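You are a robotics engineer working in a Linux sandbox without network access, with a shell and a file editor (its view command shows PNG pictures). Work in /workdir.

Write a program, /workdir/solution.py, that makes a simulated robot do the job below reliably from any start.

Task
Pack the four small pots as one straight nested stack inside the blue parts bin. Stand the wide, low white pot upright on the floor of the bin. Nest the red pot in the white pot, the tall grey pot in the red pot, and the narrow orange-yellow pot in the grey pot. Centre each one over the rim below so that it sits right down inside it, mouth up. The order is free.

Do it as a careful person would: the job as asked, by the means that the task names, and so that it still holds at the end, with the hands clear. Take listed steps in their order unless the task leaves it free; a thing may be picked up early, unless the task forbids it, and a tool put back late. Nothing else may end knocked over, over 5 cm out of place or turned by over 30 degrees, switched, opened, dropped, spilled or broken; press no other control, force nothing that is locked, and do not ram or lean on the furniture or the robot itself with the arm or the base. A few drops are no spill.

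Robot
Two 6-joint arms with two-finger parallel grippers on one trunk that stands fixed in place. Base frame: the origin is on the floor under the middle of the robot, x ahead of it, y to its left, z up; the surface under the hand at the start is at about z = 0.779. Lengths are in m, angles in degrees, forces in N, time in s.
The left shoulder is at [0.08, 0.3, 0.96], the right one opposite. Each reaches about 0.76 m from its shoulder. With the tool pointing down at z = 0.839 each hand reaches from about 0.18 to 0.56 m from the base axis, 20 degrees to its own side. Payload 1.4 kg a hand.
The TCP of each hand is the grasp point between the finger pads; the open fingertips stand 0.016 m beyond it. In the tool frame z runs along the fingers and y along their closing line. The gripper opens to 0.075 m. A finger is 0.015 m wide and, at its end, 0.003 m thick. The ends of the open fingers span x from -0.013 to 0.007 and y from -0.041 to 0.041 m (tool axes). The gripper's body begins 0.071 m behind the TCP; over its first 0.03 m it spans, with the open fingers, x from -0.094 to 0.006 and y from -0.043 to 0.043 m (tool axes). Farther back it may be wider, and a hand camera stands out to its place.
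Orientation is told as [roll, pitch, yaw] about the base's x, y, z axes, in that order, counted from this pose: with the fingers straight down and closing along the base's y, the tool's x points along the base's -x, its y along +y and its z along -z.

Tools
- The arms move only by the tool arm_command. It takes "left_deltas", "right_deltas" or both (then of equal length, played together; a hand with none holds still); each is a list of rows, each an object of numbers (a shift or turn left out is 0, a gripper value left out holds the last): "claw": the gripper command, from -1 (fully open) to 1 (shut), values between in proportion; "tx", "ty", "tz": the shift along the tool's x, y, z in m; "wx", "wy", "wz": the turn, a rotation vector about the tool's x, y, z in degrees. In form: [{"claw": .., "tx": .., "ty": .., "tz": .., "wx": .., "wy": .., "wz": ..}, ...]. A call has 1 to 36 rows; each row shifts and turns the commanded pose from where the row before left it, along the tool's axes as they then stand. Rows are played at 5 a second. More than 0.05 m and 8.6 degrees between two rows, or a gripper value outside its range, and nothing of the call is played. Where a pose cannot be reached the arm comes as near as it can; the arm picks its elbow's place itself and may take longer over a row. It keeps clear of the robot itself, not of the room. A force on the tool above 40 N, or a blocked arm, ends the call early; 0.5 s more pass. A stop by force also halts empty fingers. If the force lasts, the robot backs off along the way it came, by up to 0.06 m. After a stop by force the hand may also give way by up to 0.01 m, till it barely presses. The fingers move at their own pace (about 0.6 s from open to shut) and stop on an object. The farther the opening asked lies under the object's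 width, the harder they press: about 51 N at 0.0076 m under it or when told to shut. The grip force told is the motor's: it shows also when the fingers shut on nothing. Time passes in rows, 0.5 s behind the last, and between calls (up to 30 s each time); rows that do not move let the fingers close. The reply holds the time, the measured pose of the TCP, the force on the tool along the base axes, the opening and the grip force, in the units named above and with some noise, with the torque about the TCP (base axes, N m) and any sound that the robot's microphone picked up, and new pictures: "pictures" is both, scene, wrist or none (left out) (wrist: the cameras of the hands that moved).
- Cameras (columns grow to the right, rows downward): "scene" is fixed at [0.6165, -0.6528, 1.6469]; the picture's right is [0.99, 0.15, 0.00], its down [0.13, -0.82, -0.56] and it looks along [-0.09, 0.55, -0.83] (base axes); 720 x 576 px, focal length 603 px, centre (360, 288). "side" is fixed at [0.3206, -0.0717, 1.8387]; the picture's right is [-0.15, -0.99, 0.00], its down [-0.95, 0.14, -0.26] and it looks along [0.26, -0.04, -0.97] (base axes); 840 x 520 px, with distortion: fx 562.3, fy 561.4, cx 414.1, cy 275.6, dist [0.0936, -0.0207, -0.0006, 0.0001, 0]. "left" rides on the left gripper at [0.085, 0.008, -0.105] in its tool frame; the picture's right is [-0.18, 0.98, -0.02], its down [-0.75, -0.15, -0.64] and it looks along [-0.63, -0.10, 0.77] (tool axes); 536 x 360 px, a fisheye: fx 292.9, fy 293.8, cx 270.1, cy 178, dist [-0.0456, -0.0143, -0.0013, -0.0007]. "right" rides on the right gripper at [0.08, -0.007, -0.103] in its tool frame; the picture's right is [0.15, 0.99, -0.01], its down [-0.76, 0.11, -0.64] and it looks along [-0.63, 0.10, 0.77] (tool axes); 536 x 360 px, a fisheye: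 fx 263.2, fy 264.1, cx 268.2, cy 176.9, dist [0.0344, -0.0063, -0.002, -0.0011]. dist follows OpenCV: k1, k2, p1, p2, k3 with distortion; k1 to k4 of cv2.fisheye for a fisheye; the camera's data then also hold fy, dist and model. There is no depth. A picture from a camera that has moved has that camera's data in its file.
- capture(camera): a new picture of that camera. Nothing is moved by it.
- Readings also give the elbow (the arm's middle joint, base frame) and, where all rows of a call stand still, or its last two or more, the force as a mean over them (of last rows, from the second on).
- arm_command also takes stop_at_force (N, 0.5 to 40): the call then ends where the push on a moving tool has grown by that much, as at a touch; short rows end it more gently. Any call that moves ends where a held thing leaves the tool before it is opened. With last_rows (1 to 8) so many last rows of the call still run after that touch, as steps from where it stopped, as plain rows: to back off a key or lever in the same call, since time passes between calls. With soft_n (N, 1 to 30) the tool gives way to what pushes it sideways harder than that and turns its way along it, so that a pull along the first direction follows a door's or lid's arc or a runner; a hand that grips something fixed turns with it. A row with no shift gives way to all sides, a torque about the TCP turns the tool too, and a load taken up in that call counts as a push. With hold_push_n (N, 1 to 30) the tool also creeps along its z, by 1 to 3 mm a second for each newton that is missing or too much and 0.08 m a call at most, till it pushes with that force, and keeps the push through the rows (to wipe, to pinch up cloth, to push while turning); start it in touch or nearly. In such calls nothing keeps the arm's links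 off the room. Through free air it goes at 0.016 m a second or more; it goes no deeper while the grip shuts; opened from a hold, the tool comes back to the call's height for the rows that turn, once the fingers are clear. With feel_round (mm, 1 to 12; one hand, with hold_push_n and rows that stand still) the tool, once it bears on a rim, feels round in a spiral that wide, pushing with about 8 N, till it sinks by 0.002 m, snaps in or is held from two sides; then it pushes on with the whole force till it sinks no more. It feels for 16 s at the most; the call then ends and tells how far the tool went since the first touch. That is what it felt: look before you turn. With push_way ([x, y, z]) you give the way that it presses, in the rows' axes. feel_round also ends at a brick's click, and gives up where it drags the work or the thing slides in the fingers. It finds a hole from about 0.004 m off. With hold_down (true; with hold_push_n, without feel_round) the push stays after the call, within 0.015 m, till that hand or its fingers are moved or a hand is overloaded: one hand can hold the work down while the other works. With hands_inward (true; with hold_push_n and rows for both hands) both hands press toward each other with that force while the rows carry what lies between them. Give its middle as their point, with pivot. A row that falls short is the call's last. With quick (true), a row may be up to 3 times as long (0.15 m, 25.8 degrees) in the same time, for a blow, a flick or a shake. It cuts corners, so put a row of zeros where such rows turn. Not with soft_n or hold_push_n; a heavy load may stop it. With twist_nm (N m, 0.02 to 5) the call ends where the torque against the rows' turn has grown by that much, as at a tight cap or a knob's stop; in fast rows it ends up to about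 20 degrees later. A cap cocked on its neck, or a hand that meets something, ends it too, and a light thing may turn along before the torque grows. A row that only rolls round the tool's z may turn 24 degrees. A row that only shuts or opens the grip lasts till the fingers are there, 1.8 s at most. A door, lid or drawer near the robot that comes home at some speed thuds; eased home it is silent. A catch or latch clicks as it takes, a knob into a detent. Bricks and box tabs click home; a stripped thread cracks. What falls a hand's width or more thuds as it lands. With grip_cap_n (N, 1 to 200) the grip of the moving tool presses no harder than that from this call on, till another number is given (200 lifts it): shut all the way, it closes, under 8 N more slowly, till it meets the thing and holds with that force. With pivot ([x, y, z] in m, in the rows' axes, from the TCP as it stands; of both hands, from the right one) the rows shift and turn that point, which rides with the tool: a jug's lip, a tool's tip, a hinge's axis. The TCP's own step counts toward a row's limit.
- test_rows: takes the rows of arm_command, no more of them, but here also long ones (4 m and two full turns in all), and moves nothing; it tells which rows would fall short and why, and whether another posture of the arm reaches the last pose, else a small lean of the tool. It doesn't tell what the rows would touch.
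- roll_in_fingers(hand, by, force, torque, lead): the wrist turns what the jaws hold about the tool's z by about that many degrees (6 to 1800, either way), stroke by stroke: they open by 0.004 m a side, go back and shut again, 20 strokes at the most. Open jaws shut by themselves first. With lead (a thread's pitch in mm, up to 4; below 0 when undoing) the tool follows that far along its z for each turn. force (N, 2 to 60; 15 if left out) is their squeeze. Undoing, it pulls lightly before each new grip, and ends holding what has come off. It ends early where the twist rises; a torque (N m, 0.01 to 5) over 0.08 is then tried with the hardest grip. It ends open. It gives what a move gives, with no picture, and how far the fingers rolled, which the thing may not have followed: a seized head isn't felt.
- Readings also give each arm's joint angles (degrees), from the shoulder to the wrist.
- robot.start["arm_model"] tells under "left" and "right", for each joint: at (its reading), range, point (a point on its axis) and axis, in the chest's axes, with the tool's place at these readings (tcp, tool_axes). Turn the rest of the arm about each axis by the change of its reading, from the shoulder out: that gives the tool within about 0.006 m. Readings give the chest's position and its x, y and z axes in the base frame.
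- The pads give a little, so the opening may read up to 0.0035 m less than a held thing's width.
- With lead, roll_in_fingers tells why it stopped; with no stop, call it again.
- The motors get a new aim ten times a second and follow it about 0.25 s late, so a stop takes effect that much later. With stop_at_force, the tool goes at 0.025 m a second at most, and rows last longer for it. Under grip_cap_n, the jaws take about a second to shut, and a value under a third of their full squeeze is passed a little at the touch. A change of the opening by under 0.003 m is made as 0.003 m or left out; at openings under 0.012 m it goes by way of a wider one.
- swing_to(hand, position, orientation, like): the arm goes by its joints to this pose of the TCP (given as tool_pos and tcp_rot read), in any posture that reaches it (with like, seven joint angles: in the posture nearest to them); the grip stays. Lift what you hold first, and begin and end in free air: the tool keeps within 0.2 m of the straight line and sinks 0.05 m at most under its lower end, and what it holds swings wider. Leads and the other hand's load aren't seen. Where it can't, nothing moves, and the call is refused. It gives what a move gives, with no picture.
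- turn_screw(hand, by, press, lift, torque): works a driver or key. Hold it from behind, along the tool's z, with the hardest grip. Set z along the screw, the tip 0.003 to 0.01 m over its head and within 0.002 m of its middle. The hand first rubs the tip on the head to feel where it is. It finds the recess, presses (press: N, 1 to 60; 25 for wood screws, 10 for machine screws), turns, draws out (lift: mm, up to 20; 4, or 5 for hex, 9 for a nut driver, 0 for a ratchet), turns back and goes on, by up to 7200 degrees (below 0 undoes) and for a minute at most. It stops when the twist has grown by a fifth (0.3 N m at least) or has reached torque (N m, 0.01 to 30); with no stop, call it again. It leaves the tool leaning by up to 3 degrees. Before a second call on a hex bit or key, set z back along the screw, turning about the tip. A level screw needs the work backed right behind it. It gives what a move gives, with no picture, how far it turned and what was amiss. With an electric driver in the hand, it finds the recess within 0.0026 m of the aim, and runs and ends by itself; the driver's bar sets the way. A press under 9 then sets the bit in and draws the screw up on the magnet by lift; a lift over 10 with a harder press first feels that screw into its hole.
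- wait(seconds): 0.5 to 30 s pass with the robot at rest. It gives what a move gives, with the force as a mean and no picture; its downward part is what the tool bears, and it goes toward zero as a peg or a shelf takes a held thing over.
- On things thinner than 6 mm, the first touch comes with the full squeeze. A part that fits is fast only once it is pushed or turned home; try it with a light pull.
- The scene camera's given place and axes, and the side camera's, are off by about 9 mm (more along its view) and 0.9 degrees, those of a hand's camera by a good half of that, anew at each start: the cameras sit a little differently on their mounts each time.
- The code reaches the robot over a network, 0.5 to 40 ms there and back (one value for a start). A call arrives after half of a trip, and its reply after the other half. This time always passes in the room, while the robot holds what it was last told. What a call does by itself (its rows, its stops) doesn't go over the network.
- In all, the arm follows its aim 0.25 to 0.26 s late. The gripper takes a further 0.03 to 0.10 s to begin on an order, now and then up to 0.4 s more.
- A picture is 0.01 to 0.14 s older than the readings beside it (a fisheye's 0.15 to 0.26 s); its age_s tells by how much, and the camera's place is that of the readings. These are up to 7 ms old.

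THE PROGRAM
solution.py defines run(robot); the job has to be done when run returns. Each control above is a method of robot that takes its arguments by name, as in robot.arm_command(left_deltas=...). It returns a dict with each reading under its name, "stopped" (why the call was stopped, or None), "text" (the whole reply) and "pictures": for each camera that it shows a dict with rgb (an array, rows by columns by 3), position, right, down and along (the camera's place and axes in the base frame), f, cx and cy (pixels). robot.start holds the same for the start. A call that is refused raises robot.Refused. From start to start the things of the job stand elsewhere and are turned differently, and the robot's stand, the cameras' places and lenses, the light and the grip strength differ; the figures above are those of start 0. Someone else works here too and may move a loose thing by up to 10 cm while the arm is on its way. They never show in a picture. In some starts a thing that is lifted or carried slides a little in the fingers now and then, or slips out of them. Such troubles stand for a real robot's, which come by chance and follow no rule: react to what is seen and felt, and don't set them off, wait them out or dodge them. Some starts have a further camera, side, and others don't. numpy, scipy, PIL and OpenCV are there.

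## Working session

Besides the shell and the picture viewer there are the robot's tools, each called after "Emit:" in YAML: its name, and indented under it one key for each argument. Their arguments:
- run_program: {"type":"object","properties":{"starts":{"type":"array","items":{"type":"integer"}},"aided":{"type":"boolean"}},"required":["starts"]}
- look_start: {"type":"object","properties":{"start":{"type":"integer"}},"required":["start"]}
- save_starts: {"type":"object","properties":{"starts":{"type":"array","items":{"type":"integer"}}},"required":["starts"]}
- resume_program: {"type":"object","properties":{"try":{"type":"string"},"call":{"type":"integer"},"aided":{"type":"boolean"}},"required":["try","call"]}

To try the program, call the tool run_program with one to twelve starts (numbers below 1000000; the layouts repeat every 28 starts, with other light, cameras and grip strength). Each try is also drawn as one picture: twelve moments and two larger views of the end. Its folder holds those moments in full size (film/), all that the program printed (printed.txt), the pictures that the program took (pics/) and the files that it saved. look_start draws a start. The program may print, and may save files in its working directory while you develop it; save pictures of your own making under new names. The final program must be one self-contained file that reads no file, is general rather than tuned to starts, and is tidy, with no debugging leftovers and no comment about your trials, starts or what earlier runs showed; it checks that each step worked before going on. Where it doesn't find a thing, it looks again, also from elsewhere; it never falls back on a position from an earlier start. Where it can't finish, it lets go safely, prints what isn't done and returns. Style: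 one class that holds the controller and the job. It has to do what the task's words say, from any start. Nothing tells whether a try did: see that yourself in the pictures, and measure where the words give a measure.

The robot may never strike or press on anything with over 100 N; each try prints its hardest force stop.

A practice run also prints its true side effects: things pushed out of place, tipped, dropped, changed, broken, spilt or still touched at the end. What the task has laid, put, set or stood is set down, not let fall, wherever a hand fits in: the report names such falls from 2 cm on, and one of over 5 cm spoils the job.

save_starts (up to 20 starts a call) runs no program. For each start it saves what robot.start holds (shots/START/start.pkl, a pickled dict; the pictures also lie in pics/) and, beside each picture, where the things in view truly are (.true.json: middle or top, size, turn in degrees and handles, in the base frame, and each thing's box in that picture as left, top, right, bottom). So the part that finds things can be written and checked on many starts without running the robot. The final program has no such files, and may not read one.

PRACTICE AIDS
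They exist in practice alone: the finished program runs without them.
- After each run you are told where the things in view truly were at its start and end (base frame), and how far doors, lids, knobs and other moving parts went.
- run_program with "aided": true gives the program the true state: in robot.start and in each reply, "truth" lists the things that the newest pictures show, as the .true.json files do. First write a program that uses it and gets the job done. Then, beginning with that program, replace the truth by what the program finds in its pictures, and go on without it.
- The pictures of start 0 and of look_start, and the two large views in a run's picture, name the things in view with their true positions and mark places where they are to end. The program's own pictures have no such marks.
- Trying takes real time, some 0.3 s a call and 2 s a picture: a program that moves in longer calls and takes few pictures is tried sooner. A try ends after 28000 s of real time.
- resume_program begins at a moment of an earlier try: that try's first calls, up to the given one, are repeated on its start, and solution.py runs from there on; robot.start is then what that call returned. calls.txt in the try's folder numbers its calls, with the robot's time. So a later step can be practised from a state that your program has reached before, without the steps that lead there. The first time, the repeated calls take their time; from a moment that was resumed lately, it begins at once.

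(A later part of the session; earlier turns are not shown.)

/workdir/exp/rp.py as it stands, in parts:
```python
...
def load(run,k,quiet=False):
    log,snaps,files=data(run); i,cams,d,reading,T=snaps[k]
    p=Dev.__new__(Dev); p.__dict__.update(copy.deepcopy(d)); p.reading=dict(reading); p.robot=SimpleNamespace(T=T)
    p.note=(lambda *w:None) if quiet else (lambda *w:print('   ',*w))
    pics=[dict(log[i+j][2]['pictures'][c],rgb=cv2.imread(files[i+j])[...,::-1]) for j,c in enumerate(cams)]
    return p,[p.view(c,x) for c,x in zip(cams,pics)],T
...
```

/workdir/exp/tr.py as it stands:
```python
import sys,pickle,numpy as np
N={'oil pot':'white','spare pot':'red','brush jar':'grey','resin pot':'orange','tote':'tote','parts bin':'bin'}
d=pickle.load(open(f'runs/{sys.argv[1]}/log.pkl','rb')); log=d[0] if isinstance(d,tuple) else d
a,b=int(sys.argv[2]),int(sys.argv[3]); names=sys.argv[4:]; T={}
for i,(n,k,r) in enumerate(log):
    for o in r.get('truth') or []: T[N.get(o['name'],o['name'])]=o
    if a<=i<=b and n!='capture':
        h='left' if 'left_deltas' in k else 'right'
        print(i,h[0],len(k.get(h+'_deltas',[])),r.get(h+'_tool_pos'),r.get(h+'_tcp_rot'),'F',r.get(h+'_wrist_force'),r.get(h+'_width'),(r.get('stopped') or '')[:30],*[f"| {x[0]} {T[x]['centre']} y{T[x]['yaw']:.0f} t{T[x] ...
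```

```bash
cd /workdir && export OMP_NUM_THREADS=1 && awk -F'[# ]' '$2>=20 && $2<=50' runs/022_start92/log.txt | grep -v "settle\| fit " | cut -c1-200; python3 exp/tr.py 022_start92 30 48 white; python3 - <<'E'
import pickle
log=pickle.load(open('runs/022_start92/log.pkl','rb'))[0]
for i in (37,40): print([l for l in log[i][2]['text'].split('\n') if 'reach' in l or 'right_joint' in l])
E
python3 exp/tr.py 022_start93 15 28 white;  python3 exp/tr.py 022_start93 86 96 grey; python3 exp/tr.py 022_start93 112 122 grey;
```

```text
#22   chk bin sc+ le+ ri+ err [-11.   -5.7  -6.5] tilt 0.0/0
#22   chk red sc+ le. ri+ err [-8.4 -2.1 -3.8] tilt 0.0/0
#22   chk orange sc+ le+ ri+ err [-1.5 -1.6 -4.1] tilt 0.0/0
#22   chk grey sc+ le+ ri+ err [-4.5 -2.4 -3.8] tilt 0.0/0
#22   chk white sc+ le. riX err [ 27.3 -14.4  -2.9] tilt 0.0/0
#22 edge 3.464142241260096 44.5 0.1288736762978258 deepest 0.45991747472715644
#22 spot [ 0.    -0.333  0.   ] 9.159572956159238
#22 plan white right final tilt 31 side -1 tipx -2 gcost 0.1 pick 0.5 total 0.8 direct 0.8
#23 LOOK 4 ('right', 'scene') approach pick
#25   chk white ri+ sc+ err [ 15.6 -10.1 -10.2] tilt 0.0/0
#27 LOOK 5 ('right',) approach pick
#28   chk white ri+ err [ 7.9 -5.4 -7.6] tilt 0.0/0
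#34 LOOK 6 ('right', 'scene') watch pick
#36   chk bin riX sc+ err [-11.2  -7.8 -10.8] tilt 0.0/0
#36   chk white ri+ sc+ err [ 6.1 -5.5  3.7] tilt 1.1/1
#36 TELL lifted white est [-212.7  239.5   32.8] true [-230.  236.   20.] tilt 1 0 rel 3.0 bin [0.498, -0.092, 0.826] F [0.8, -2.0, -2.8] w 0.0049 q [ 63.  31. 101.  21.  15.  44.]
#36 finish 0 0.0 cost 0.3401046226155858
#37 SETBACK the right hand fell short
#40 SETBACK the right hand fell short
#45 LOOK 7 ('right', 'scene') watch stand
#47   chk bin ri. sc+ err [-11.4  -9.1  -8.7] tilt 0.0/0
#47   chk white ri+ sc+ err [ 3.7 -6.8  5.6] tilt 1.5/2
#47 TELL hover white est [-79.9 254.   33.3] true [-96. 251.  19.] tilt 2 0 rel -17.0 bin [0.498, -0.092, 0.826] F [-1.7, -0.7, 0.3] w 0.0049 q [48. 50. 69. 29.  1. 17.]
#49 TELL down white est [-78.8 255.5  15.7] true [-95. 254.   4.] tilt 2 0 rel -16.0 bin [0.498, -0.092, 0.826] F [-4.3, -4.7, 3.1] w 0.0049 q [48. 51. 73. 22. -2. 17.]
30 r 4 [0.2788, 0.1072, 0.8388] [11.1, -29.0, 12.1] F [0.8, -1.6, -2.9] 0.0262  | w [0.266, 0.139, 0.795] y-20 t0
31 r 6 [0.2783, 0.1054, 0.8176] [10.7, -28.9, 12.4] F [0.1, -0.5, 1.6] 0.0262  | w [0.266, 0.139, 0.795] y-20 t0
32 r 4 [0.2783, 0.1054, 0.8176] [10.7, -28.9, 12.4] F [-0.9, -0.5, 1.3] 0.0262  | w [0.266, 0.139, 0.795] y-20 t0
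33 r 2 [0.2787, 0.1073, 0.8183] [11.1, -29.2, 12.1] F [0.4, 0.3, 0.8] 0.0049  | w [0.27, 0.147, 0.796] y-27 t1
34 r 5 [0.2782, 0.1041, 0.8369] [10.2, -28.7, 12.8] F [0.8, -2.0, -2.8] 0.0049  | w [0.268, 0.144, 0.814] y-27 t1
37 r 30 [0.2752, 0.0967, 0.8977] [8.0, -27.0, 13.8] F [-0.2, -0.8, -4.8] 0.0049  | w [0.265, 0.135, 0.872] y-27 t4
38 r 0 [0.2752, 0.0967, 0.8976] [8.0, -27.0, 13.8] F [-0.6, -1.1, -4.7] 0.0049  | w [0.265, 0.135, 0.872] y-27 t4
39 r 0 [0.2749, 0.0954, 0.8964] [7.6, -26.9, 13.9] F [1.6, 1.2, 0.9] 0.0049  | w [0.264, 0.134, 0.872] y-27 t4
40 r 36 [0.2721, 0.0887, 0.9081] [6.0, -25.5, 14.6] F [-1.6, -4.5, -3.2] 0.0049  | w [0.262, 0.127, 0.882] y-27 t6
41 r 0 [0.2735, 0.0915, 0.9114] [6.5, -25.9, 14.4] F [1.0, 0.0, -2.3] 0.0049  | w [0.263, 0.129, 0.886] y-27 t5
42 r 0 [0.2732, 0.0897, 0.9106] [6.1, -25.6, 14.6] F [0.2, 0.6, -0.2] 0.0049  | w [0.262, 0.128, 0.885] y-27 t6
43 r 24 [0.4197, 0.1195, 0.8331] [9.6, -29.9, 28.8] F [-3.7, -5.0, -0.4] 0.0049  | w [0.399, 0.155, 0.809] y-11 t2
44 r 4 [0.4189, 0.1206, 0.8344] [9.8, -29.6, 29.1] F [-3.6, -3.5, -0.5] 0.0049  | w [0.398, 0.156, 0.81] y-10 t2
45 r 4 [0.4229, 0.1237, 0.837] [9.8, -30.7, 28.6] F [-1.7, -0.7, 0.3] 0.0049  | w [0.402, 0.159, 0.813] y-11 t2
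48 r 6 [0.4244, 0.1246, 0.8183] [12.5, -31.8, 27.7] F [-2.4, -0.8, 4.5] 0.0049  | w [0.403, 0.162, 0.797] y-10 t2
['right_joint angles: [63.0, 26.1, 0.0, 92.7, 36.9, 104.5, 44.1]', 'right hand out of reach, approached as far as the arm can: row 4 (row 4: the arm would meet the other arm; short by 0.013 m and 0.0 degrees)']
['right_joint angles: [62.9, 25.7, 0.0, 90.2, 42.2, 104.4, 44.1]', 'right hand out of reach, approached as far as the arm can: row 2 (row 2: the arm would meet the other arm; short by 0.02 m and 0.0 degrees)']
16 r 4 [0.6441, -0.3534, 0.8759] [10.5, -33.5, -24.0] F [4.7, 0.1, -1.0] 0.0266  | w [0.662, -0.308, 0.814] y138 t0
17 r 4 [0.6458, -0.354, 0.8799] [10.7, -34.1, -24.2] F [3.5, 0.2, -0.8] 0.0266  | w [0.662, -0.308, 0.814] y138 t0
18 r 6 [0.6471, -0.3543, 0.8564] [10.7, -34.5, -24.2] F [0.4, -0.3, 2.0] 0.0266  | w [0.662, -0.308, 0.814] y138 t0
19 r 4 [0.6472, -0.3535, 0.8567] [10.7, -34.5, -24.2] F [-6.1, 0.3, 0.5] 0.0266  | w [0.662, -0.308, 0.814] y138 t0
20 r 4 [0.6467, -0.3547, 0.8552] [10.6, -34.1, -24.2] F [-3.9, 0.4, 0.8] 0.0266  | w [0.662, -0.308, 0.814] y138 t0
21 r 2 [0.647, -0.3548, 0.8553] [10.6, -34.2, -24.2] F [-1.3, 0.3, 0.7] 0.0047  | w [0.663, -0.311, 0.814] y136 t0
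22 r 5 [0.642, -0.3545, 0.8643] [9.8, -32.9, -23.8] F [-1.2, 0.0, -3.3] 0.0047  | w [0.657, -0.311, 0.821] y136 t2
23 r 4 [0.6474, -0.354, 0.8747] [10.4, -34.1, -23.9] F [3.0, -0.2, -2.1] 0.0047  | w [0.662, -0.311, 0.831] y136 t0
26 r 15 [0.5125, -0.4251, 1.0047] [12.6, -31.3, -62.8] F [-1.3, 0.5, -0.7] 0.0 stopped in row 11 (right hand) | w [0.513, -0.433, 0.818] y82 t0
27 r 2 [0.5124, -0.4251, 1.0047] [12.6, -31.3, -62.8] F [-2.8, 0.7, -1.8] 0.026  | w [0.513, -0.433, 0.818] y82 t0
28 r 0 [0.5124, -0.4251, 1.0047] [12.6, -31.3, -62.8] F [-0.9, -0.3, 0.3] 0.026  | w [0.513, -0.433, 0.818] y82 t0
86 r 4 [0.4323, -0.7792, 0.9392] [4.6, -46.7, -65.4] F [-0.8, 0.1, -1.8] 0.0261  | g [0.474, -0.754, 0.844] y123 t0
87 r 4 [0.4336, -0.7808, 0.9441] [4.9, -47.3, -65.6] F [-2.4, 2.0, -2.8] 0.0261  | g [0.474, -0.754, 0.844] y123 t0
88 r 6 [0.4328, -0.7802, 0.9163] [5.2, -47.2, -65.9] F [-2.3, 2.6, 0.5] 0.0261  | g [0.474, -0.754, 0.844] y123 t0
89 r 2 [0.4327, -0.7798, 0.9159] [5.1, -47.1, -66.0] F [-3.6, 3.8, -0.6] 0.0049  | g [0.474, -0.752, 0.846] y125 t2
90 r 5 [0.4311, -0.7769, 0.9258] [4.9, -46.0, -65.6] F [-0.1, -0.6, -2.4] 0.0049  | g [0.471, -0.748, 0.854] y125 t2
91 r 4 [0.432, -0.7791, 0.9333] [5.2, -46.7, -66.2] F [-0.8, -0.2, -2.3] 0.0049  | g [0.473, -0.75, 0.861] y125 t2
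94 r 18 [0.4501, -0.6924, 0.9688] [3.2, -46.7, -54.1] F [-1.7, 1.4, -1.0] 0.0 stopped in row 4 (right hand): | g [0.435, -0.744, 0.844] y142 t0
95 r 2 [0.4498, -0.6926, 0.9688] [3.2, -46.7, -54.1] F [-0.8, 2.1, -0.9] 0.026  | g [0.435, -0.744, 0.844] y142 t0
96 r 0 [0.4498, -0.6926, 0.9688] [3.2, -46.7, -54.1] F [-0.2, 0.6, -1.0] 0.026  | g [0.435, -0.744, 0.844] y142 t0
112 r 4 [0.3955, -0.7711, 0.9399] [5.0, -46.8, -65.3] F [6.1, -8.8, 0.9] 0.026  | g [0.435, -0.744, 0.844] y142 t0
113 r 4 [0.3905, -0.7686, 0.9377] [4.9, -45.8, -65.8] F [0.7, -2.0, -1.1] 0.026  | g [0.435, -0.744, 0.844] y142 t0
114 r 5 [0.393, -0.7721, 0.9162] [5.0, -46.8, -65.7] F [0.5, -0.7, 1.3] 0.026  | g [0.435, -0.744, 0.844] y142 t0
115 r 2 [0.3936, -0.7719, 0.9148] [5.0, -46.9, -65.7] F [-2.4, 4.0, 0.1] 0.0051  | g [0.434, -0.744, 0.844] y143 t0
116 r 5 [0.3906, -0.7688, 0.9239] [4.3, -45.7, -65.4] F [-3.7, 4.7, -3.9] 0.0051  | g [0.43, -0.741, 0.852] y142 t1
117 r 4 [0.3929, -0.7705, 0.9302] [5.0, -46.4, -65.4] F [2.0, -1.4, -1.3] 0.0051  | g [0.433, -0.742, 0.858] y143 t1
120 r 18 [0.4434, -0.6274, 1.0201] [4.8, -46.4, -48.3] F [-0.2, 0.0, -0.4] 0.0 stopped in row 8 (right hand): | g [0.335, -0.588, 0.823] y-76 t87
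121 r 2 [0.4435, -0.6272, 1.0201] [4.8, -46.4, -48.3] F [-0.7, 0.4, -1.7] 0.026  | g [0.327, -0.554, 0.823] y-74 t88
122 r 0 [0.4435, -0.6272, 1.0201] [4.8, -46.4, -48.3] F [-1.1, 1.1, -0.4] 0.026  | g [0.326, -0.545, 0.823] y-63 t87
```

```bash
cd /workdir && cat build.sh && wc -l src/* && cat src/a_head.py src/c_core.py
```

```text
cat src/[a-z]_*.py > sol_dev.py
( cat sol_dev.py; echo; echo "NOSIDE=${1:-0}"; cat exp/harness.py ) > solution.py
python3 -c "import solution"
  449 src/a_head.py
  122 src/c_core.py
  231 src/d_see.py
  136 src/e_move.py
  141 src/f_plan.py
  402 src/g_job.py
    5 src/z_dev.py
 1486 total
"""Nest four pots (white, red, grey, orange) as one stack inside the blue parts bin.

One Kalman filter holds the places of the things together with the errors of the
cameras and arms; it is fed by fitting outlines to the pictures.  A sampling planner
chooses grasps that are in reach and clear, and the last centimetres of every pick
and placement are steered by the hand's camera.  Lengths are in m, angles in rad.
"""
import contextlib
import itertools
from types import SimpleNamespace

import cv2
import numpy as np
from scipy import ndimage
from scipy.spatial import ConvexHull, cKDTree
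from scipy.spatial.transform import Rotation

DEG = np.pi / 180
UP = np.array([0.0, 0.0, 1.0])
HANDS = ("left", "right")

# The arm: link lengths, the TCP from the wrist's centre, and each joint's lag by friction.
SHOULDER, UPPER_ARM, FOREARM, WRIST = 0.02, 0.264, 0.2522, 0.074
ELBOW_STRAIGHT = 13.76 * DEG
TCP_OFFSET = np.array([0.044, 0.0, 0.1663])
JOINT_LAG = np.array([0.2, 0.7, 0.5, 0.45, 0.3, 0.3]) * DEG
JOINT_RANGE = np.array([[-138, -83, 4, -86, -86, -116], [138, 113, 171, 86, 86, 116]]) * DEG
FOLDED = np.array([0, -40, 130, 50, 0, 0]) * DEG
LOOKOUT = np.array([0, 10, 65, 80, 0, 0]) * DEG
DOWN = np.diag([-1.0, 1.0, -1.0])
OPEN = 0.075
# How far the tool may lie from where the joint model puts it.
PLAY = np.array(3 * [0.0025] + 3 * [0.4 * DEG])

# The +y finger in tool axes, y counted from its pad: its outline as the hand's camera
# sees it, and the corners of its solid.
MIRROR = np.array([1.0, -1.0, 1.0])
FINGER_OUTLINE = np.array([
    [-0.0507, 0.0022, -0.0367], [-0.0069, -0.0003, 0.0129], [0.006, 0.0001, 0.0165],
    [0.0068, 0.0029, 0.016], [0.007, 0.0076, -0.0113], [0.0069, 0.0239, -0.0501],
    [0.0038, 0.0256, -0.0653]])
FINGER_SOLID = np.vstack([FINGER_OUTLINE, [[0.004, 0.003, -0.066], [-0.09, 0.003, -0.066],
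                                           [-0.09, 0.02, -0.066]]])
# The middle of each hand camera's housing, in tool axes.
HOUSING = {"left": (0.091, 0.009, -0.12), "right": (0.091, -0.009, -0.12)}
PALM_SOLID = np.array(list(itertools.product((-0.094, 0.004), (-0.05, 0.05), (-0.1, -0.062))))

# Nominal shapes; the size of each thing is measured as a scale on them.
# Pots, from the outermost inward: rim radius, foot radius, height.
POTS = {"white": (0.0436, 0.0385, 0.0504), "red": (0.0386, 0.0335, 0.0702),
        "grey": (0.0353, 0.0311, 0.1104), "orange": (0.0319, 0.028, 0.08)}
# The bin: half width, half length, height, height of the low front, length of the slope.
BIN = (0.0725, 0.1112, 0.1154, 0.0535, 0.0485)
# What each pot stands in, and how high over the foot of that its floor or taper stops it.
BELOW = {"white": ("bin", 0.004), "red": ("white", 0.004), "grey": ("red", 0.0235), "orange": ("grey", 0.02)}
# The depth of the bench in front of the cabinet that stands on it.
STRIP = 0.405
COLOURED = ("bin", "red", "orange")

# The planner's costs: of setting a pot down for a new grasp, of a grasp at full stretch,
# and of what is not worth trying.
REGRASP, STRAINED, HOPELESS = 4.0, 10.0, 300.0
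HEADINGS = np.arange(0, 360, 4) * DEG
# Heights of a pot over its place: above the first it has stuck; up to the second it may be let go.
STUCK, LET_GO = 0.011, 0.018


# ---------------------------------------------------------------- geometry

def unit(v):
    return v / np.maximum(np.linalg.norm(v, axis=-1, keepdims=True), 1e-12)


def turn(vector):
    """Rotation matrix of a rotation vector."""
    return cv2.Rodrigues(np.asarray(vector, float))[0]


def about(axis, angle):
    """Rotation matrices about the coordinate axis 0, 1 or 2."""
    i, j = (axis + 1) % 3, (axis + 2) % 3
    rot = np.zeros(np.shape(angle) + (3, 3))
    rot[..., axis, axis] = 1
    rot[..., i, i] = rot[..., j, j] = np.cos(angle)
    rot[..., j, i] = np.sin(angle)
    rot[..., i, j] = -rot[..., j, i]
    return rot


def frame(place=(0, 0, 0), rot=np.eye(3)):
    """4 x 4 poses from places and rotation matrices."""
    place = np.asarray(place, float)
    pose = np.zeros(np.broadcast_shapes(place.shape[:-1], rot.shape[:-2]) + (4, 4))
    pose[..., :3, :3], pose[..., :3, 3], pose[..., 3, 3] = rot, place, 1
    return pose


def apply(pose, points):
    return points @ np.swapaxes(pose[..., :3, :3], -1, -2) + pose[..., None, :3, 3]


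def shifted(pose, shift):
    return frame(pose[..., :3, 3] + shift, pose[..., :3, :3])


def nudged(pose, twist):
    """The pose shifted, and turned about its own origin, along the outer axes."""
    return frame(pose[..., :3, 3] + twist[:3], turn(twist[3:6]) @ pose[..., :3, :3])


def difference(goal, pose):
    """The twist that nudges the pose to the goal."""
    spin = Rotation.from_matrix(goal[:3, :3] @ pose[:3, :3].T).as_rotvec()
    return np.r_[goal[:3, 3] - pose[:3, 3], spin]


def grid(*axes):
    return np.stack(np.meshgrid(*axes, indexing="ij"), -1).reshape(-1, len(axes))


def steeply(excess):
    return np.exp(np.minimum(excess, 8))


def midpoints(count):
    return (np.arange(count) + 0.5) / count


def blocked(points, eye, faces, solid):
    """Which points lie behind a solid face of a convex body, seen from the eye."""
    slope = (points - eye) @ faces[:, :3].T + 1e-12
    hit = -(faces[:, :3] @ eye + faces[:, 3]) / slope
    enter, leave = np.where(slope < 0, hit, -np.inf), np.where(slope > 0, hit, np.inf)
    first, last = enter.max(1), leave.min(1)
    return (first < last) & (last > 0) & (
        (first < 1) & solid[enter.argmax(1)] | (last < 1) & solid[leave.argmin(1)])


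# ---------------------------------------------------------------- kinematics

def chain(base, q):
    """Points and axes of the six joints, and the tool's pose."""
    swing = about(2, q[..., 0])
    pitch = np.cumsum(q[..., 1:4], -1)
    upper, fore, hand = (swing @ about(1, angle) for angle in
                         (pitch[..., 0], pitch[..., 1] - ELBOW_STRAIGHT, pitch[..., 2]))
    shoulder = base + SHOULDER * swing[..., 0]
    elbow = shoulder + UPPER_ARM * upper[..., 2]
    wrist = elbow + FOREARM * fore[..., 2]
    centre = wrist + WRIST * hand[..., 2]
    rot = hand @ about(0, q[..., 4]) @ about(2, q[..., 5])
    points = np.stack([base + 0 * elbow, shoulder, elbow, wrist, centre, centre], -2)
    axes = np.stack([swing[..., 2]] + 3 * [swing[..., 1]] + [hand[..., 0], rot[..., 2]], -2)
    return points, axes, frame(centre + rot @ TCP_OFFSET, rot)


def joints_for(base, pose, least_bend):
    """Joint angles that come nearest to tool poses, and the reach left (below 0: too far)."""
    centre = pose[..., :3, 3] - pose[..., :3, :3] @ TCP_OFFSET - base
    swing = np.arctan2(centre[..., 1], centre[..., 0])
    rot = about(2, -swing) @ pose[..., :3, :3]
    pitch = np.arctan2(rot[..., 0, 2], rot[..., 2, 2]) % (2 * np.pi)
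    out = np.hypot(centre[..., 0], centre[..., 1]) - SHOULDER - WRIST * np.sin(pitch)
    up = centre[..., 2] - WRIST * np.cos(pitch)
    span = np.hypot(out, up)
    bend = np.arccos(np.clip((span ** 2 - UPPER_ARM ** 2 - FOREARM ** 2)
                             / (2 * UPPER_ARM * FOREARM), -1, np.cos(least_bend)))
    lean = np.arctan2(out, up) - np.arctan2(FOREARM * np.sin(bend),
                                            UPPER_ARM + FOREARM * np.cos(bend))
    elbow = bend + ELBOW_STRAIGHT
    q = np.stack([swing, lean, elbow, pitch - lean - elbow,
                  np.arcsin(np.clip(-rot[..., 1, 2], -1, 1)),
                  np.arctan2(rot[..., 1, 0], rot[..., 1, 1])], -1)
    return q, UPPER_ARM + FOREARM - span


def between(start, goal, step):
    """Poses on the straight way to the goal, about a step apart."""
    twist = difference(goal, start)
    count = int(max(np.linalg.norm(twist[:3]), 0.2 * np.linalg.norm(twist[3:])) / step) + 1
    return np.array([nudged(start, twist * (i + 1) / count) for i in range(count)])


def rows_through(base, path):
    """Rows that lead from the first joint angles of a path through the others, easing out."""
    def steps(part):
        poses = chain(base, np.array(part))[2]
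        moves = np.linalg.inv(poses[:-1]) @ poses[1:]
        return np.c_[moves[:, :3, 3], Rotation.from_matrix(moves[:, :3, :3]).as_rotvec() / DEG]

    fine = [path[0]]
    for start, end in zip(path, path[1:]):
        for count in itertools.count(2):
            part = np.linspace(start, end, count)
            if (np.linalg.norm(steps(part).reshape(-1, 2, 3), axis=2) < (0.04, 8)).all():
                break
        fine += list(part[1:])
    fine[-1:] = [fine[-2] + share * (fine[-1] - fine[-2]) for share in (0.55, 0.85, 1)]
    return [dict(zip(("tx", "ty", "tz", "wx", "wy", "wz"), row)) for row in steps(fine).tolist()]


# ---------------------------------------------------------------- pictures

def pixels(view, points):
    """Pixels of points given in the camera's axes."""
    x, y, z = np.moveaxis(points, -1, 0)
    k = view.dist
    if view.fisheye:
        r = np.hypot(x, y) + 1e-9
        angle = np.minimum(np.arctan2(r, z), 1.45)
        s = angle * angle
        gain = angle * (1 + s * (k[0] + s * (k[1] + s * (k[2] + s * k[3])))) / r
        u, v = x * gain, y * gain
    else:
        z = np.maximum(z, 1e-3)
        x, y = x / z, y / z
        s = np.minimum(x * x + y * y, 1.5)
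        gain = 1 + s * (k[0] + s * (k[1] + s * k[4])) + 2 * (k[2] * y + k[3] * x) * (s < 1.5)
        u, v = x * gain + k[3] * s, y * gain + k[2] * s
    return np.stack([u, v], -1) * view.focal + view.centre


def project(view, eye, points):
    return pixels(view, (points - eye[:3, 3]) @ eye[:3, :3])


def project_edges(view, eye, points, tangents):
    """Pixels of edge points and the unit normals there."""
    at = project(view, eye, points)
    along = unit(project(view, eye, points + 1e-3 * tangents) - at)
    return at, along[..., ::-1] * [-1, 1]


def sample(image, at):
    """Bilinear look-up for an array of pixels of any shape."""
    flat = at.reshape(-1, 2).astype(np.float32)
    rows = np.resize(flat, (-(-len(flat) // 512), 512, 2))
    found = cv2.remap(image, rows, None, cv2.INTER_LINEAR, borderMode=cv2.BORDER_CONSTANT)
    return found.reshape(-1, *image.shape[2:])[:len(flat)].reshape(at.shape[:-1] + image.shape[2:])


def make_view(name, picture):
    """A picture with its lens, its edge directions and its colour maps."""
    rgb = np.asarray(picture["rgb"], np.float32)
    image = cv2.GaussianBlur(rgb, (0, 0), 0.7)
    soft = np.log(cv2.GaussianBlur(rgb, (0, 0), 1.0) + 25)
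    gx, gy = cv2.Sobel(soft, -1, 1, 0) / 8, cv2.Sobel(soft, -1, 0, 1) / 8
    xx, xy, yy = (cv2.GaussianBlur(g.sum(2), (0, 0), 0.8) for g in (gx * gx, gx * gy, gy * gy))
    noise = 5 * np.percentile(xx + yy, 40) + 0.012 ** 2
    cast = image[image.min(2) > 0.5 * image.max(2) + 20].sum(0, dtype=float) + 1e5
    balanced = image * np.float32(cast.mean() / cast)
    r, g, b = np.moveaxis(balanced / (balanced.sum(2, keepdims=True) + 30), 2, 0)
    warm = r - b
    yellow = 2 * (g - b - 0.32 * warm)
    tints = {"bin": b - np.maximum(r, g), "red": np.minimum(warm - 0.04, 0.1 - yellow),
             "orange": np.minimum(warm - 0.015, 0.1 + yellow)}
    lit = cv2.morphologyEx((image.max(2) > 14).astype(np.uint8), cv2.MORPH_CLOSE, np.ones((15, 15)))
    u, _, vt = np.linalg.svd(np.column_stack([picture[k] for k in ("right", "down", "along")]))
    return SimpleNamespace(
        name=name, image=image, pose=frame(picture["position"], u @ vt),
        focal=np.array([picture["f"], picture.get("fy", picture["f"])]),
        centre=np.array([picture["cx"], picture["cy"]]) - 0.5,
        dist=np.r_[picture.get("dist", []), np.zeros(5)], fisheye=picture.get("model") == "fisheye",
        grain=np.dstack([xx - yy, 2 * xy]) / (xx + yy + np.float32(noise))[..., None],
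        colour={k: np.clip((tint - 0.06) / 0.08, 0, 1) for k, tint in tints.items()},
        valid=cv2.erode(lit, np.ones((7, 7)), borderValue=0).astype(np.float32))


def edge_support(view, at, normals):
    """Near 1 where the picture has an edge that runs the expected way, else 0 or less."""
    nx, ny = normals[..., 0], normals[..., 1]
    grain = sample(view.grain, at)
    return grain[..., 0] * (nx * nx - ny * ny) + grain[..., 1] * 2 * nx * ny


def nearest_edges(view, at, normals, reach):
    """Offsets along the normals to the likeliest edges, and how distinct these are."""
    steps = np.arange(-reach - 1, reach + 1.01, 0.5)
    side = normals[:, None, ::-1] * [-1.5, 1.5]
    line = at[:, None] + steps[:, None] * normals[:, None]
    shade = sum(sample(view.image, line + k * side) for k in (-1, 0, 1)) / 3
    slope = np.linalg.norm(shade[:, 4:] - shade[:, :-4], axis=2) / (shade.mean((1, 2))[:, None] + 30)
    before, here, after, steps = slope[:, :-2], slope[:, 1:-1], slope[:, 2:], steps[3:-3]
    merit = (here >= before) * (here > after) * here ** 0.7 * np.exp(-(steps / (0.9 * reach)) ** 2)
    best = np.arange(len(at)), merit.argmax(1)
    a, b, c, found = before[best], here[best], after[best], merit[best] > 0
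    offset = steps[best[1]] + 0.25 * (a - c) / np.minimum(a - 2 * b + c, -1e-9)
    return np.where(found, offset, 0), found * b * b / (b * b + 0.06 ** 2)


# ---------------------------------------------------------------- shapes

def polyline(corners, counts):
    """Points along a line of corners, with the line's direction at each."""
    runs = list(zip(corners, np.diff(corners, axis=0), counts))
    return (np.vstack([start + np.outer(midpoints(n), run) for start, run, n in runs]),
            np.vstack([np.tile(unit(run), (n, 1)) for _, run, n in runs]))


def corners_of(name):
    """Corners of a thing's convex hull in its own axes, from the middle of its foot."""
    if name == "bin":
        wide, long, high, front, slope = BIN
        side = ((long, 0), (long, high), (slope - long, high), (-long, front), (-long, 0))
        return np.array([[x, y, z] for x in (-wide, wide) for y, z in side])
    rim, foot, height = POTS[name]
    ring = about(2, 2 * np.pi * midpoints(20))[..., 0]
    return np.vstack([foot * ring, rim * ring + height * UP])


def bin_outline(eye, spacing):
    """Points and tangents of the bin's silhouette; the eye is in the bin's axes."""
    corners = corners_of("bin")
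    ahead = unit(corners.mean(0) - eye)
    right = unit(np.cross(ahead, [0.3, 0.5, 0.01]))
    seen = (corners - eye) @ np.column_stack([right, np.cross(ahead, right), ahead])
    loop = ConvexHull(seen[:, :2] / np.maximum(seen[:, 2:], 1e-3)).vertices[::-1]
    open_front = (loop % 5 == 2) & (np.roll(loop, -1) % 5 == 2)
    loop = corners[np.r_[loop, loop[0]]]
    lengths = np.linalg.norm(np.diff(loop, axis=0), axis=1) * ~open_front
    points, tangents = polyline(loop, np.ceil(lengths / spacing).astype(int))
    return points, tangents, np.full(len(points), spacing), np.ones(len(points), bool)


def pot_outline(name, eye, count, axis=UP):
    """Points, tangents, lengths and silhouette flags of the edges that a pot shows.

    The eyes, of which there may be many, and the points count from its foot.
    """
    rim, foot, height = POTS[name]
    level = (eye * axis).sum(-1, keepdims=True)
    flat = eye - level * axis
    distance = np.linalg.norm(flat, axis=-1, keepdims=True) + 1e-9
    graze = np.arccos(np.clip((foot + (rim - foot) * level / height) / distance, -1, 1))
    run, one = midpoints(count), np.ones_like(graze)
    near, far = (2 * run - 1) * graze, graze + 2 * run * (np.pi - graze)
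    above, below = level > height, level < 0
    parts = [(near, 1, 2 * graze * rim * np.where(above, 1.5, 1), ~above, -1),
             (far, above, 2 * (np.pi - graze) * (rim * above + foot * below), True, 2 * above - 1),
             (near, 0, 2 * graze * foot * (1 if name in COLOURED else 0.5), True, 1),
             (graze * np.sign(run - 0.5), 2 * run % 1, 2 * height * (graze > 0.3), True, 0)]
    angle, rise, length, outer, sense = (
        np.concatenate([part[k] * one * np.ones(count) for part in parts], -1) for k in range(5))
    toward, axis = (flat / distance)[..., None, :], np.asarray(axis)[..., None, :]
    beside = np.cross(axis, toward)
    cos, sin, rise, sense = (a[..., None] for a in (np.cos(angle), np.sin(angle), rise, sense))
    radial = cos * toward + sin * beside
    slant = radial * (rim - foot) + axis * height
    tangents = np.where(sense == 0, np.sign(sin) * slant / height, sense * (cos * beside - sin * toward))
    return radial * foot + rise * slant, tangents, length / count, outer > 0


def finger_outline(width):
    points, tangents = polyline(FINGER_OUTLINE + [0, width / 2, 0], (8, 3, 3, 5, 8, 3))
    return np.vstack([points, points * MIRROR]), np.vstack([tangents, -tangents * MIRROR])


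def surface_of(name):
    """Points all over the walls of a thing, in its own axes."""
    corners = corners_of(name)
    if name == "bin":
        tops = polyline(corners[[1, 2, 3, 8, 7, 6, 1]], (30, 14, 24, 14, 30, 24))[0]
        tops = np.vstack([tops, tops * [0.925, 0.95, 1]])
        feet = tops * [1, 1, 0]
    else:
        feet, tops = np.split(corners, 2)
    return np.linspace(feet, tops, 18).reshape(-1, 3)


def hand_balls(hand, width):
    """Centres and radii of balls that cover the hand and its camera, in tool axes."""
    back = polyline(np.array([[0.005, 0, 0.017, 0.002], [0.003, 0, -0.011, 0.004],
                              [-0.004, 0, -0.05, 0.012], [-0.006, 0, -0.066, 0.012]]), (4, 4, 1))[0]
    edge = np.linspace([-0.006, 0, 0.011, 0.002], [-0.075, 0, -0.064, 0.008], 9)
    finger = np.vstack([back, edge])
    finger[:, 1] = width / 2 + finger[:, 3]
    palm = grid([-0.005, -0.03, -0.058, -0.083], [-0.032, 0, 0.032], [-0.082], [0.014])
    wrist = [[-0.044, 0, z, 0.033] for z in (-0.115, -0.14, -0.166, -0.24)] + [[-0.09, 0, -0.166, 0.035]]
    boom = np.linspace([0, 0, -0.115, 0.007], [*HOUSING[hand], 0.007], 6)
    return np.vstack([finger, finger * [1, -1, 1, 1], palm, wrist, boom, [[*HOUSING[hand], 0.017]]])


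def grasp_pose(name, side, tilt, depth, ahead=0.0):
    """The tool's pose in a pot's axes, tilted toward +x with its tips this deep under the rim.

    Side 1 or -1 pinches the wall on that side; side 0 centres the hand on the pot.
    """
    rim, foot, height = POTS[name]
    rot = about(0, -side * (rim - foot) / height) @ about(1, -tilt) @ DOWN
    middle = 0.45 * depth * np.tan(tilt) - 0.01 * np.cos(tilt) ** 3
    tip = [(middle if side else min(middle + 0.003, 0.008)) + ahead, side * (rim - 0.002), height - depth]
    return frame(tip - rot @ FINGER_OUTLINE[2], rot)


def grasp_of(side, pose, cost, **special):
    """A way to hold a pot: the tool's pose and opening for taking it and for leaving it,
    the direction that the hand comes from, whether the pot tips as it is taken, and a cost."""
    wide, free = (0.026, 0.016) if side else (OPEN, OPEN)
    usual = dict(side=side, take=pose, wide=wide, leave=pose, free=free, back=UP, tips=False, cost=cost)
    return SimpleNamespace(**{**usual, **special})


def near_wall_grasp(name, side, lean, wide, cost):
    """A grasp of the wall that faces the arm: it reaches farthest, but tips the pot."""
    rim, _, height = POTS[name]
    pose = grasp_pose(name, side, 0, 0.014)
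    hinge = frame([0, side * (rim - 0.002), height])
    take = hinge @ frame(rot=about(0, -side * lean)) @ np.linalg.inv(hinge) @ pose
    return grasp_of(side, pose, cost, tips=True, wide=wide, back=-take[:3, 2],
                    take=take @ frame([0, side * (wide / 2 - 0.006), 0]))


def grasps_of(name, bare=1.0):
    """Ways to hold a pot whose wall is bare this far down from the rim.

    The empty pots are pinched by the wall; the filled orange one is held from outside.
    """
    grasps = []
    for tilt in np.array([0, 12, 22, 30, 37, 43, 48, 53, 57, 61, 65, 69, 72, 75, 77]) * DEG:
        steep = (tilt / (55 * DEG)) ** 4
        if name == "orange":
            # The flatter the hand, the higher its camera keeps it; fingers far short of the middle squeeze the pot out.
            depth = min(0.014 if tilt < 76 * DEG else 0.011, bare)
            for short in np.arange(0, 0.007, 0.002) if tilt > 63 * DEG else (0,):
                grasps.append(grasp_of(0, grasp_pose(name, 0, tilt, depth, -short), steep + (short / 0.003) ** 3))
        elif tilt < 70 * DEG:
            depth = min(0.016 if name == "white" else 0.019, 0.034 / np.tan(tilt + 1e-6), bare)
            grasps += [grasp_of(side, grasp_pose(name, side, tilt, depth), steep) for side in (1, -1)]
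    if name != "orange":
        grasps += [near_wall_grasp(name, side, lean, 0.014 * (1 + np.tan(lean)), 5 + (lean / (50 * DEG)) ** 4)
                   for side in (1, -1) for lean in np.array([40, 48, 55, 61, 66]) * DEG]
    return grasps


def finishes_of(name):
    """How far a pot may lean and how high it may be when it is let go, each with a cost; cheapest first.

    Where the bin's wall keeps the hand up, a pot is stood on the edge of its foot or sinks the last bit alone.
    """
    choices = grid(np.array([0, 18, 32] if name == "white" else [0]) * DEG, np.linspace(0, LET_GO, 3))
    return sorted(((lean / (11 * DEG)) ** 2 + (drop / 0.007) ** 3, lean, drop) for lean, drop in choices)


def leaning(name, side, lean):
    """The pose of a pot that stands on the edge of its foot with this side raised."""
    _, foot, height = POTS[name]
    return frame(np.sin(lean) * np.array([0, side * height / 4, foot]), about(0, side * lean))



class PotPacker:
    """The controller and the job."""

    def __init__(self, robot):
        self.robot = robot
        self.reading = {}
        self.fixed = [name for name in robot.start["pictures"] if name not in HANDS]
        self.slots, self.mean, self.cov = {}, np.zeros(0), np.zeros((0, 0))
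        self.things, self.arms, self.ground = {}, {}, np.zeros((0, 3))
        self.stack, self.spot, self.snags = [], np.zeros(3), []
        self.adrift, self.fallen, self.nested, self.drags = set(), set(), 0, 0
        self.edge = self.move = None
        self.believe("bench", [0.015], [0.779])
        for camera in self.fixed:
            self.believe(camera, 3 * [0.009] + 3 * [0.7 * DEG])
        for name in ("bin", *POTS):
            self.believe((name, "scale"), [0.04 if name == "bin" else 0.008], [1.0])
        for hand in HANDS:
            chest = np.array(robot.start["chest position"])
            axis = robot.start["arm_model"][hand]["point"][0]
            arm = self.arms[hand] = SimpleNamespace(base=chest + [axis[0], axis[1], 0], q=None, lag=JOINT_LAG, trim=0)
            self.believe((hand, "mount"), 3 * [0.005] + 3 * [0.3 * DEG])
            self.believe((hand, "joints"), np.array([1, 1.2, 2, 2, 2, 3, 1, 1, 1]) * DEG)
            self.believe((hand, "play"), PLAY)
            self.read_arm(hand, robot.start)
            arm.aim = arm.goal = arm.q
            seen = make_view(hand, robot.start["pictures"][hand])
            arm.mount = np.linalg.inv(chain(arm.base, arm.q)[2]) @ seen.pose
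            # The joints' errors turn the tool by degrees but shift it by millimetres only.
            postures = np.array([[0, 27, 93, 60, 0, 0], [0, 45, 60, 30, 0, 0]]) * DEG
            _, jacobian = self.sensitivity(lambda: np.ravel([self.tool(hand, q)[:3, 3] for q in postures]))
            self.cov = self.cov - self.gain(jacobian, 0.008 ** 2 * np.eye(6)) @ jacobian @ self.cov

    # ------------------------------------------------------------ the estimate

    def believe(self, key, spread, mean=0.0):
        """Start, or start afresh, one block of the estimate."""
        if key not in self.slots:
            self.slots[key] = len(self.mean) + np.arange(len(spread))
            self.mean, self.cov = (np.pad(a, (0, len(spread))) for a in (self.mean, self.cov))
        slot = self.slots[key]
        self.mean[slot] = mean
        self.cov[slot] = self.cov[:, slot] = 0
        self.cov[slot, slot] = np.square(spread)

    def loosen(self, key, spread):
        slot = self.slots[key]
        self.cov[slot, slot] += np.square(spread)

    def value(self, key):
        return self.mean[self.slots[key]]

    def bench(self):
        return self.value("bench")[0]

    def scale(self, name):
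        return self.value((name, "scale"))[0]

    def joint_error(self, hand, q):
        """True minus read joint angles: an offset each, and the sag of the pitch joints."""
        error = self.value((hand, "joints"))
        lever = np.sin(np.cumsum(q[..., 1:4], -1) - [0, ELBOW_STRAIGHT, 0])
        sag = np.zeros_like(q)
        sag[..., 1:4] = error[6:] * (lever @ np.array([[0.6, 0, 0], [0.35, 0.8, 0], [0.1, 0.25, 1]]))
        return error[:6] + sag

    def tool(self, hand, q=None):
        """The true pose of the tool at these joint readings."""
        arm = self.arms[hand]
        q = arm.q if q is None else q
        return nudged(chain(arm.base, q + self.joint_error(hand, q))[2], self.value((hand, "play")))

    def eye(self, view):
        """The true pose of the camera that took a view, while the arms have not moved since."""
        if view.name in HANDS:
            return self.tool(view.name) @ nudged(self.arms[view.name].mount, self.value((view.name, "mount")))
        return nudged(view.pose, self.value(view.name))

    def carrier(self, holder):
        """Pose of what bears a thing: a hand, another thing, or else the bench."""
        if holder in HANDS:
            return self.tool(holder)
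        return self.pose(holder) if holder else frame(self.bench() * UP)

    def pose(self, name):
        """Pose of a thing: the middle of its foot, with z toward its mouth."""
        thing = self.things[name]
        return self.carrier(thing.holder) @ nudged(thing.origin, self.value(name))

    def locate(self, name, pose, spread, holder=None):
        """Take a thing to be about there."""
        self.things[name] = SimpleNamespace(holder=holder, origin=np.linalg.inv(self.carrier(holder)) @ pose)
        self.believe(name, spread)

    def sensitivity(self, function):
        """The function's value, and its Jacobian by the estimate."""
        value = function()
        jacobian = np.zeros((len(value), len(self.mean)))
        for i in np.flatnonzero(np.diag(self.cov) > 0):
            self.mean[i] += 1e-6
            jacobian[:, i] = (function() - value) / 1e-6
            self.mean[i] -= 1e-6
        return value, jacobian

    def gain(self, jacobian, noise):
        spread = jacobian @ self.cov
        return np.linalg.solve(spread @ jacobian.T + noise, spread).T

    def unsettle(self, name, shift, tilt=0.0):
        """Allow for a thing having slid: on its support, or about the fingers that hold it."""
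        thing, slot = self.things[name], self.slots[name]
        if thing.holder in HANDS:
            spins = tilt * thing.origin[:3, :2].T
            modes = np.vstack([shift * np.eye(6)[:3], np.c_[np.cross(spins, thing.origin[:3, 3]), spins]])
            self.cov[np.ix_(slot, slot)] += modes.T @ modes
        else:
            self.loosen(name, [shift, shift, 0, 0, 0, 8 * shift * (name == "bin" or thing.origin[2, 2] < 0.5)])

    def mouth(self, name):
        return self.pose(name)[:3] @ [0, 0, POTS[name][2] * self.scale(name), 1]
```

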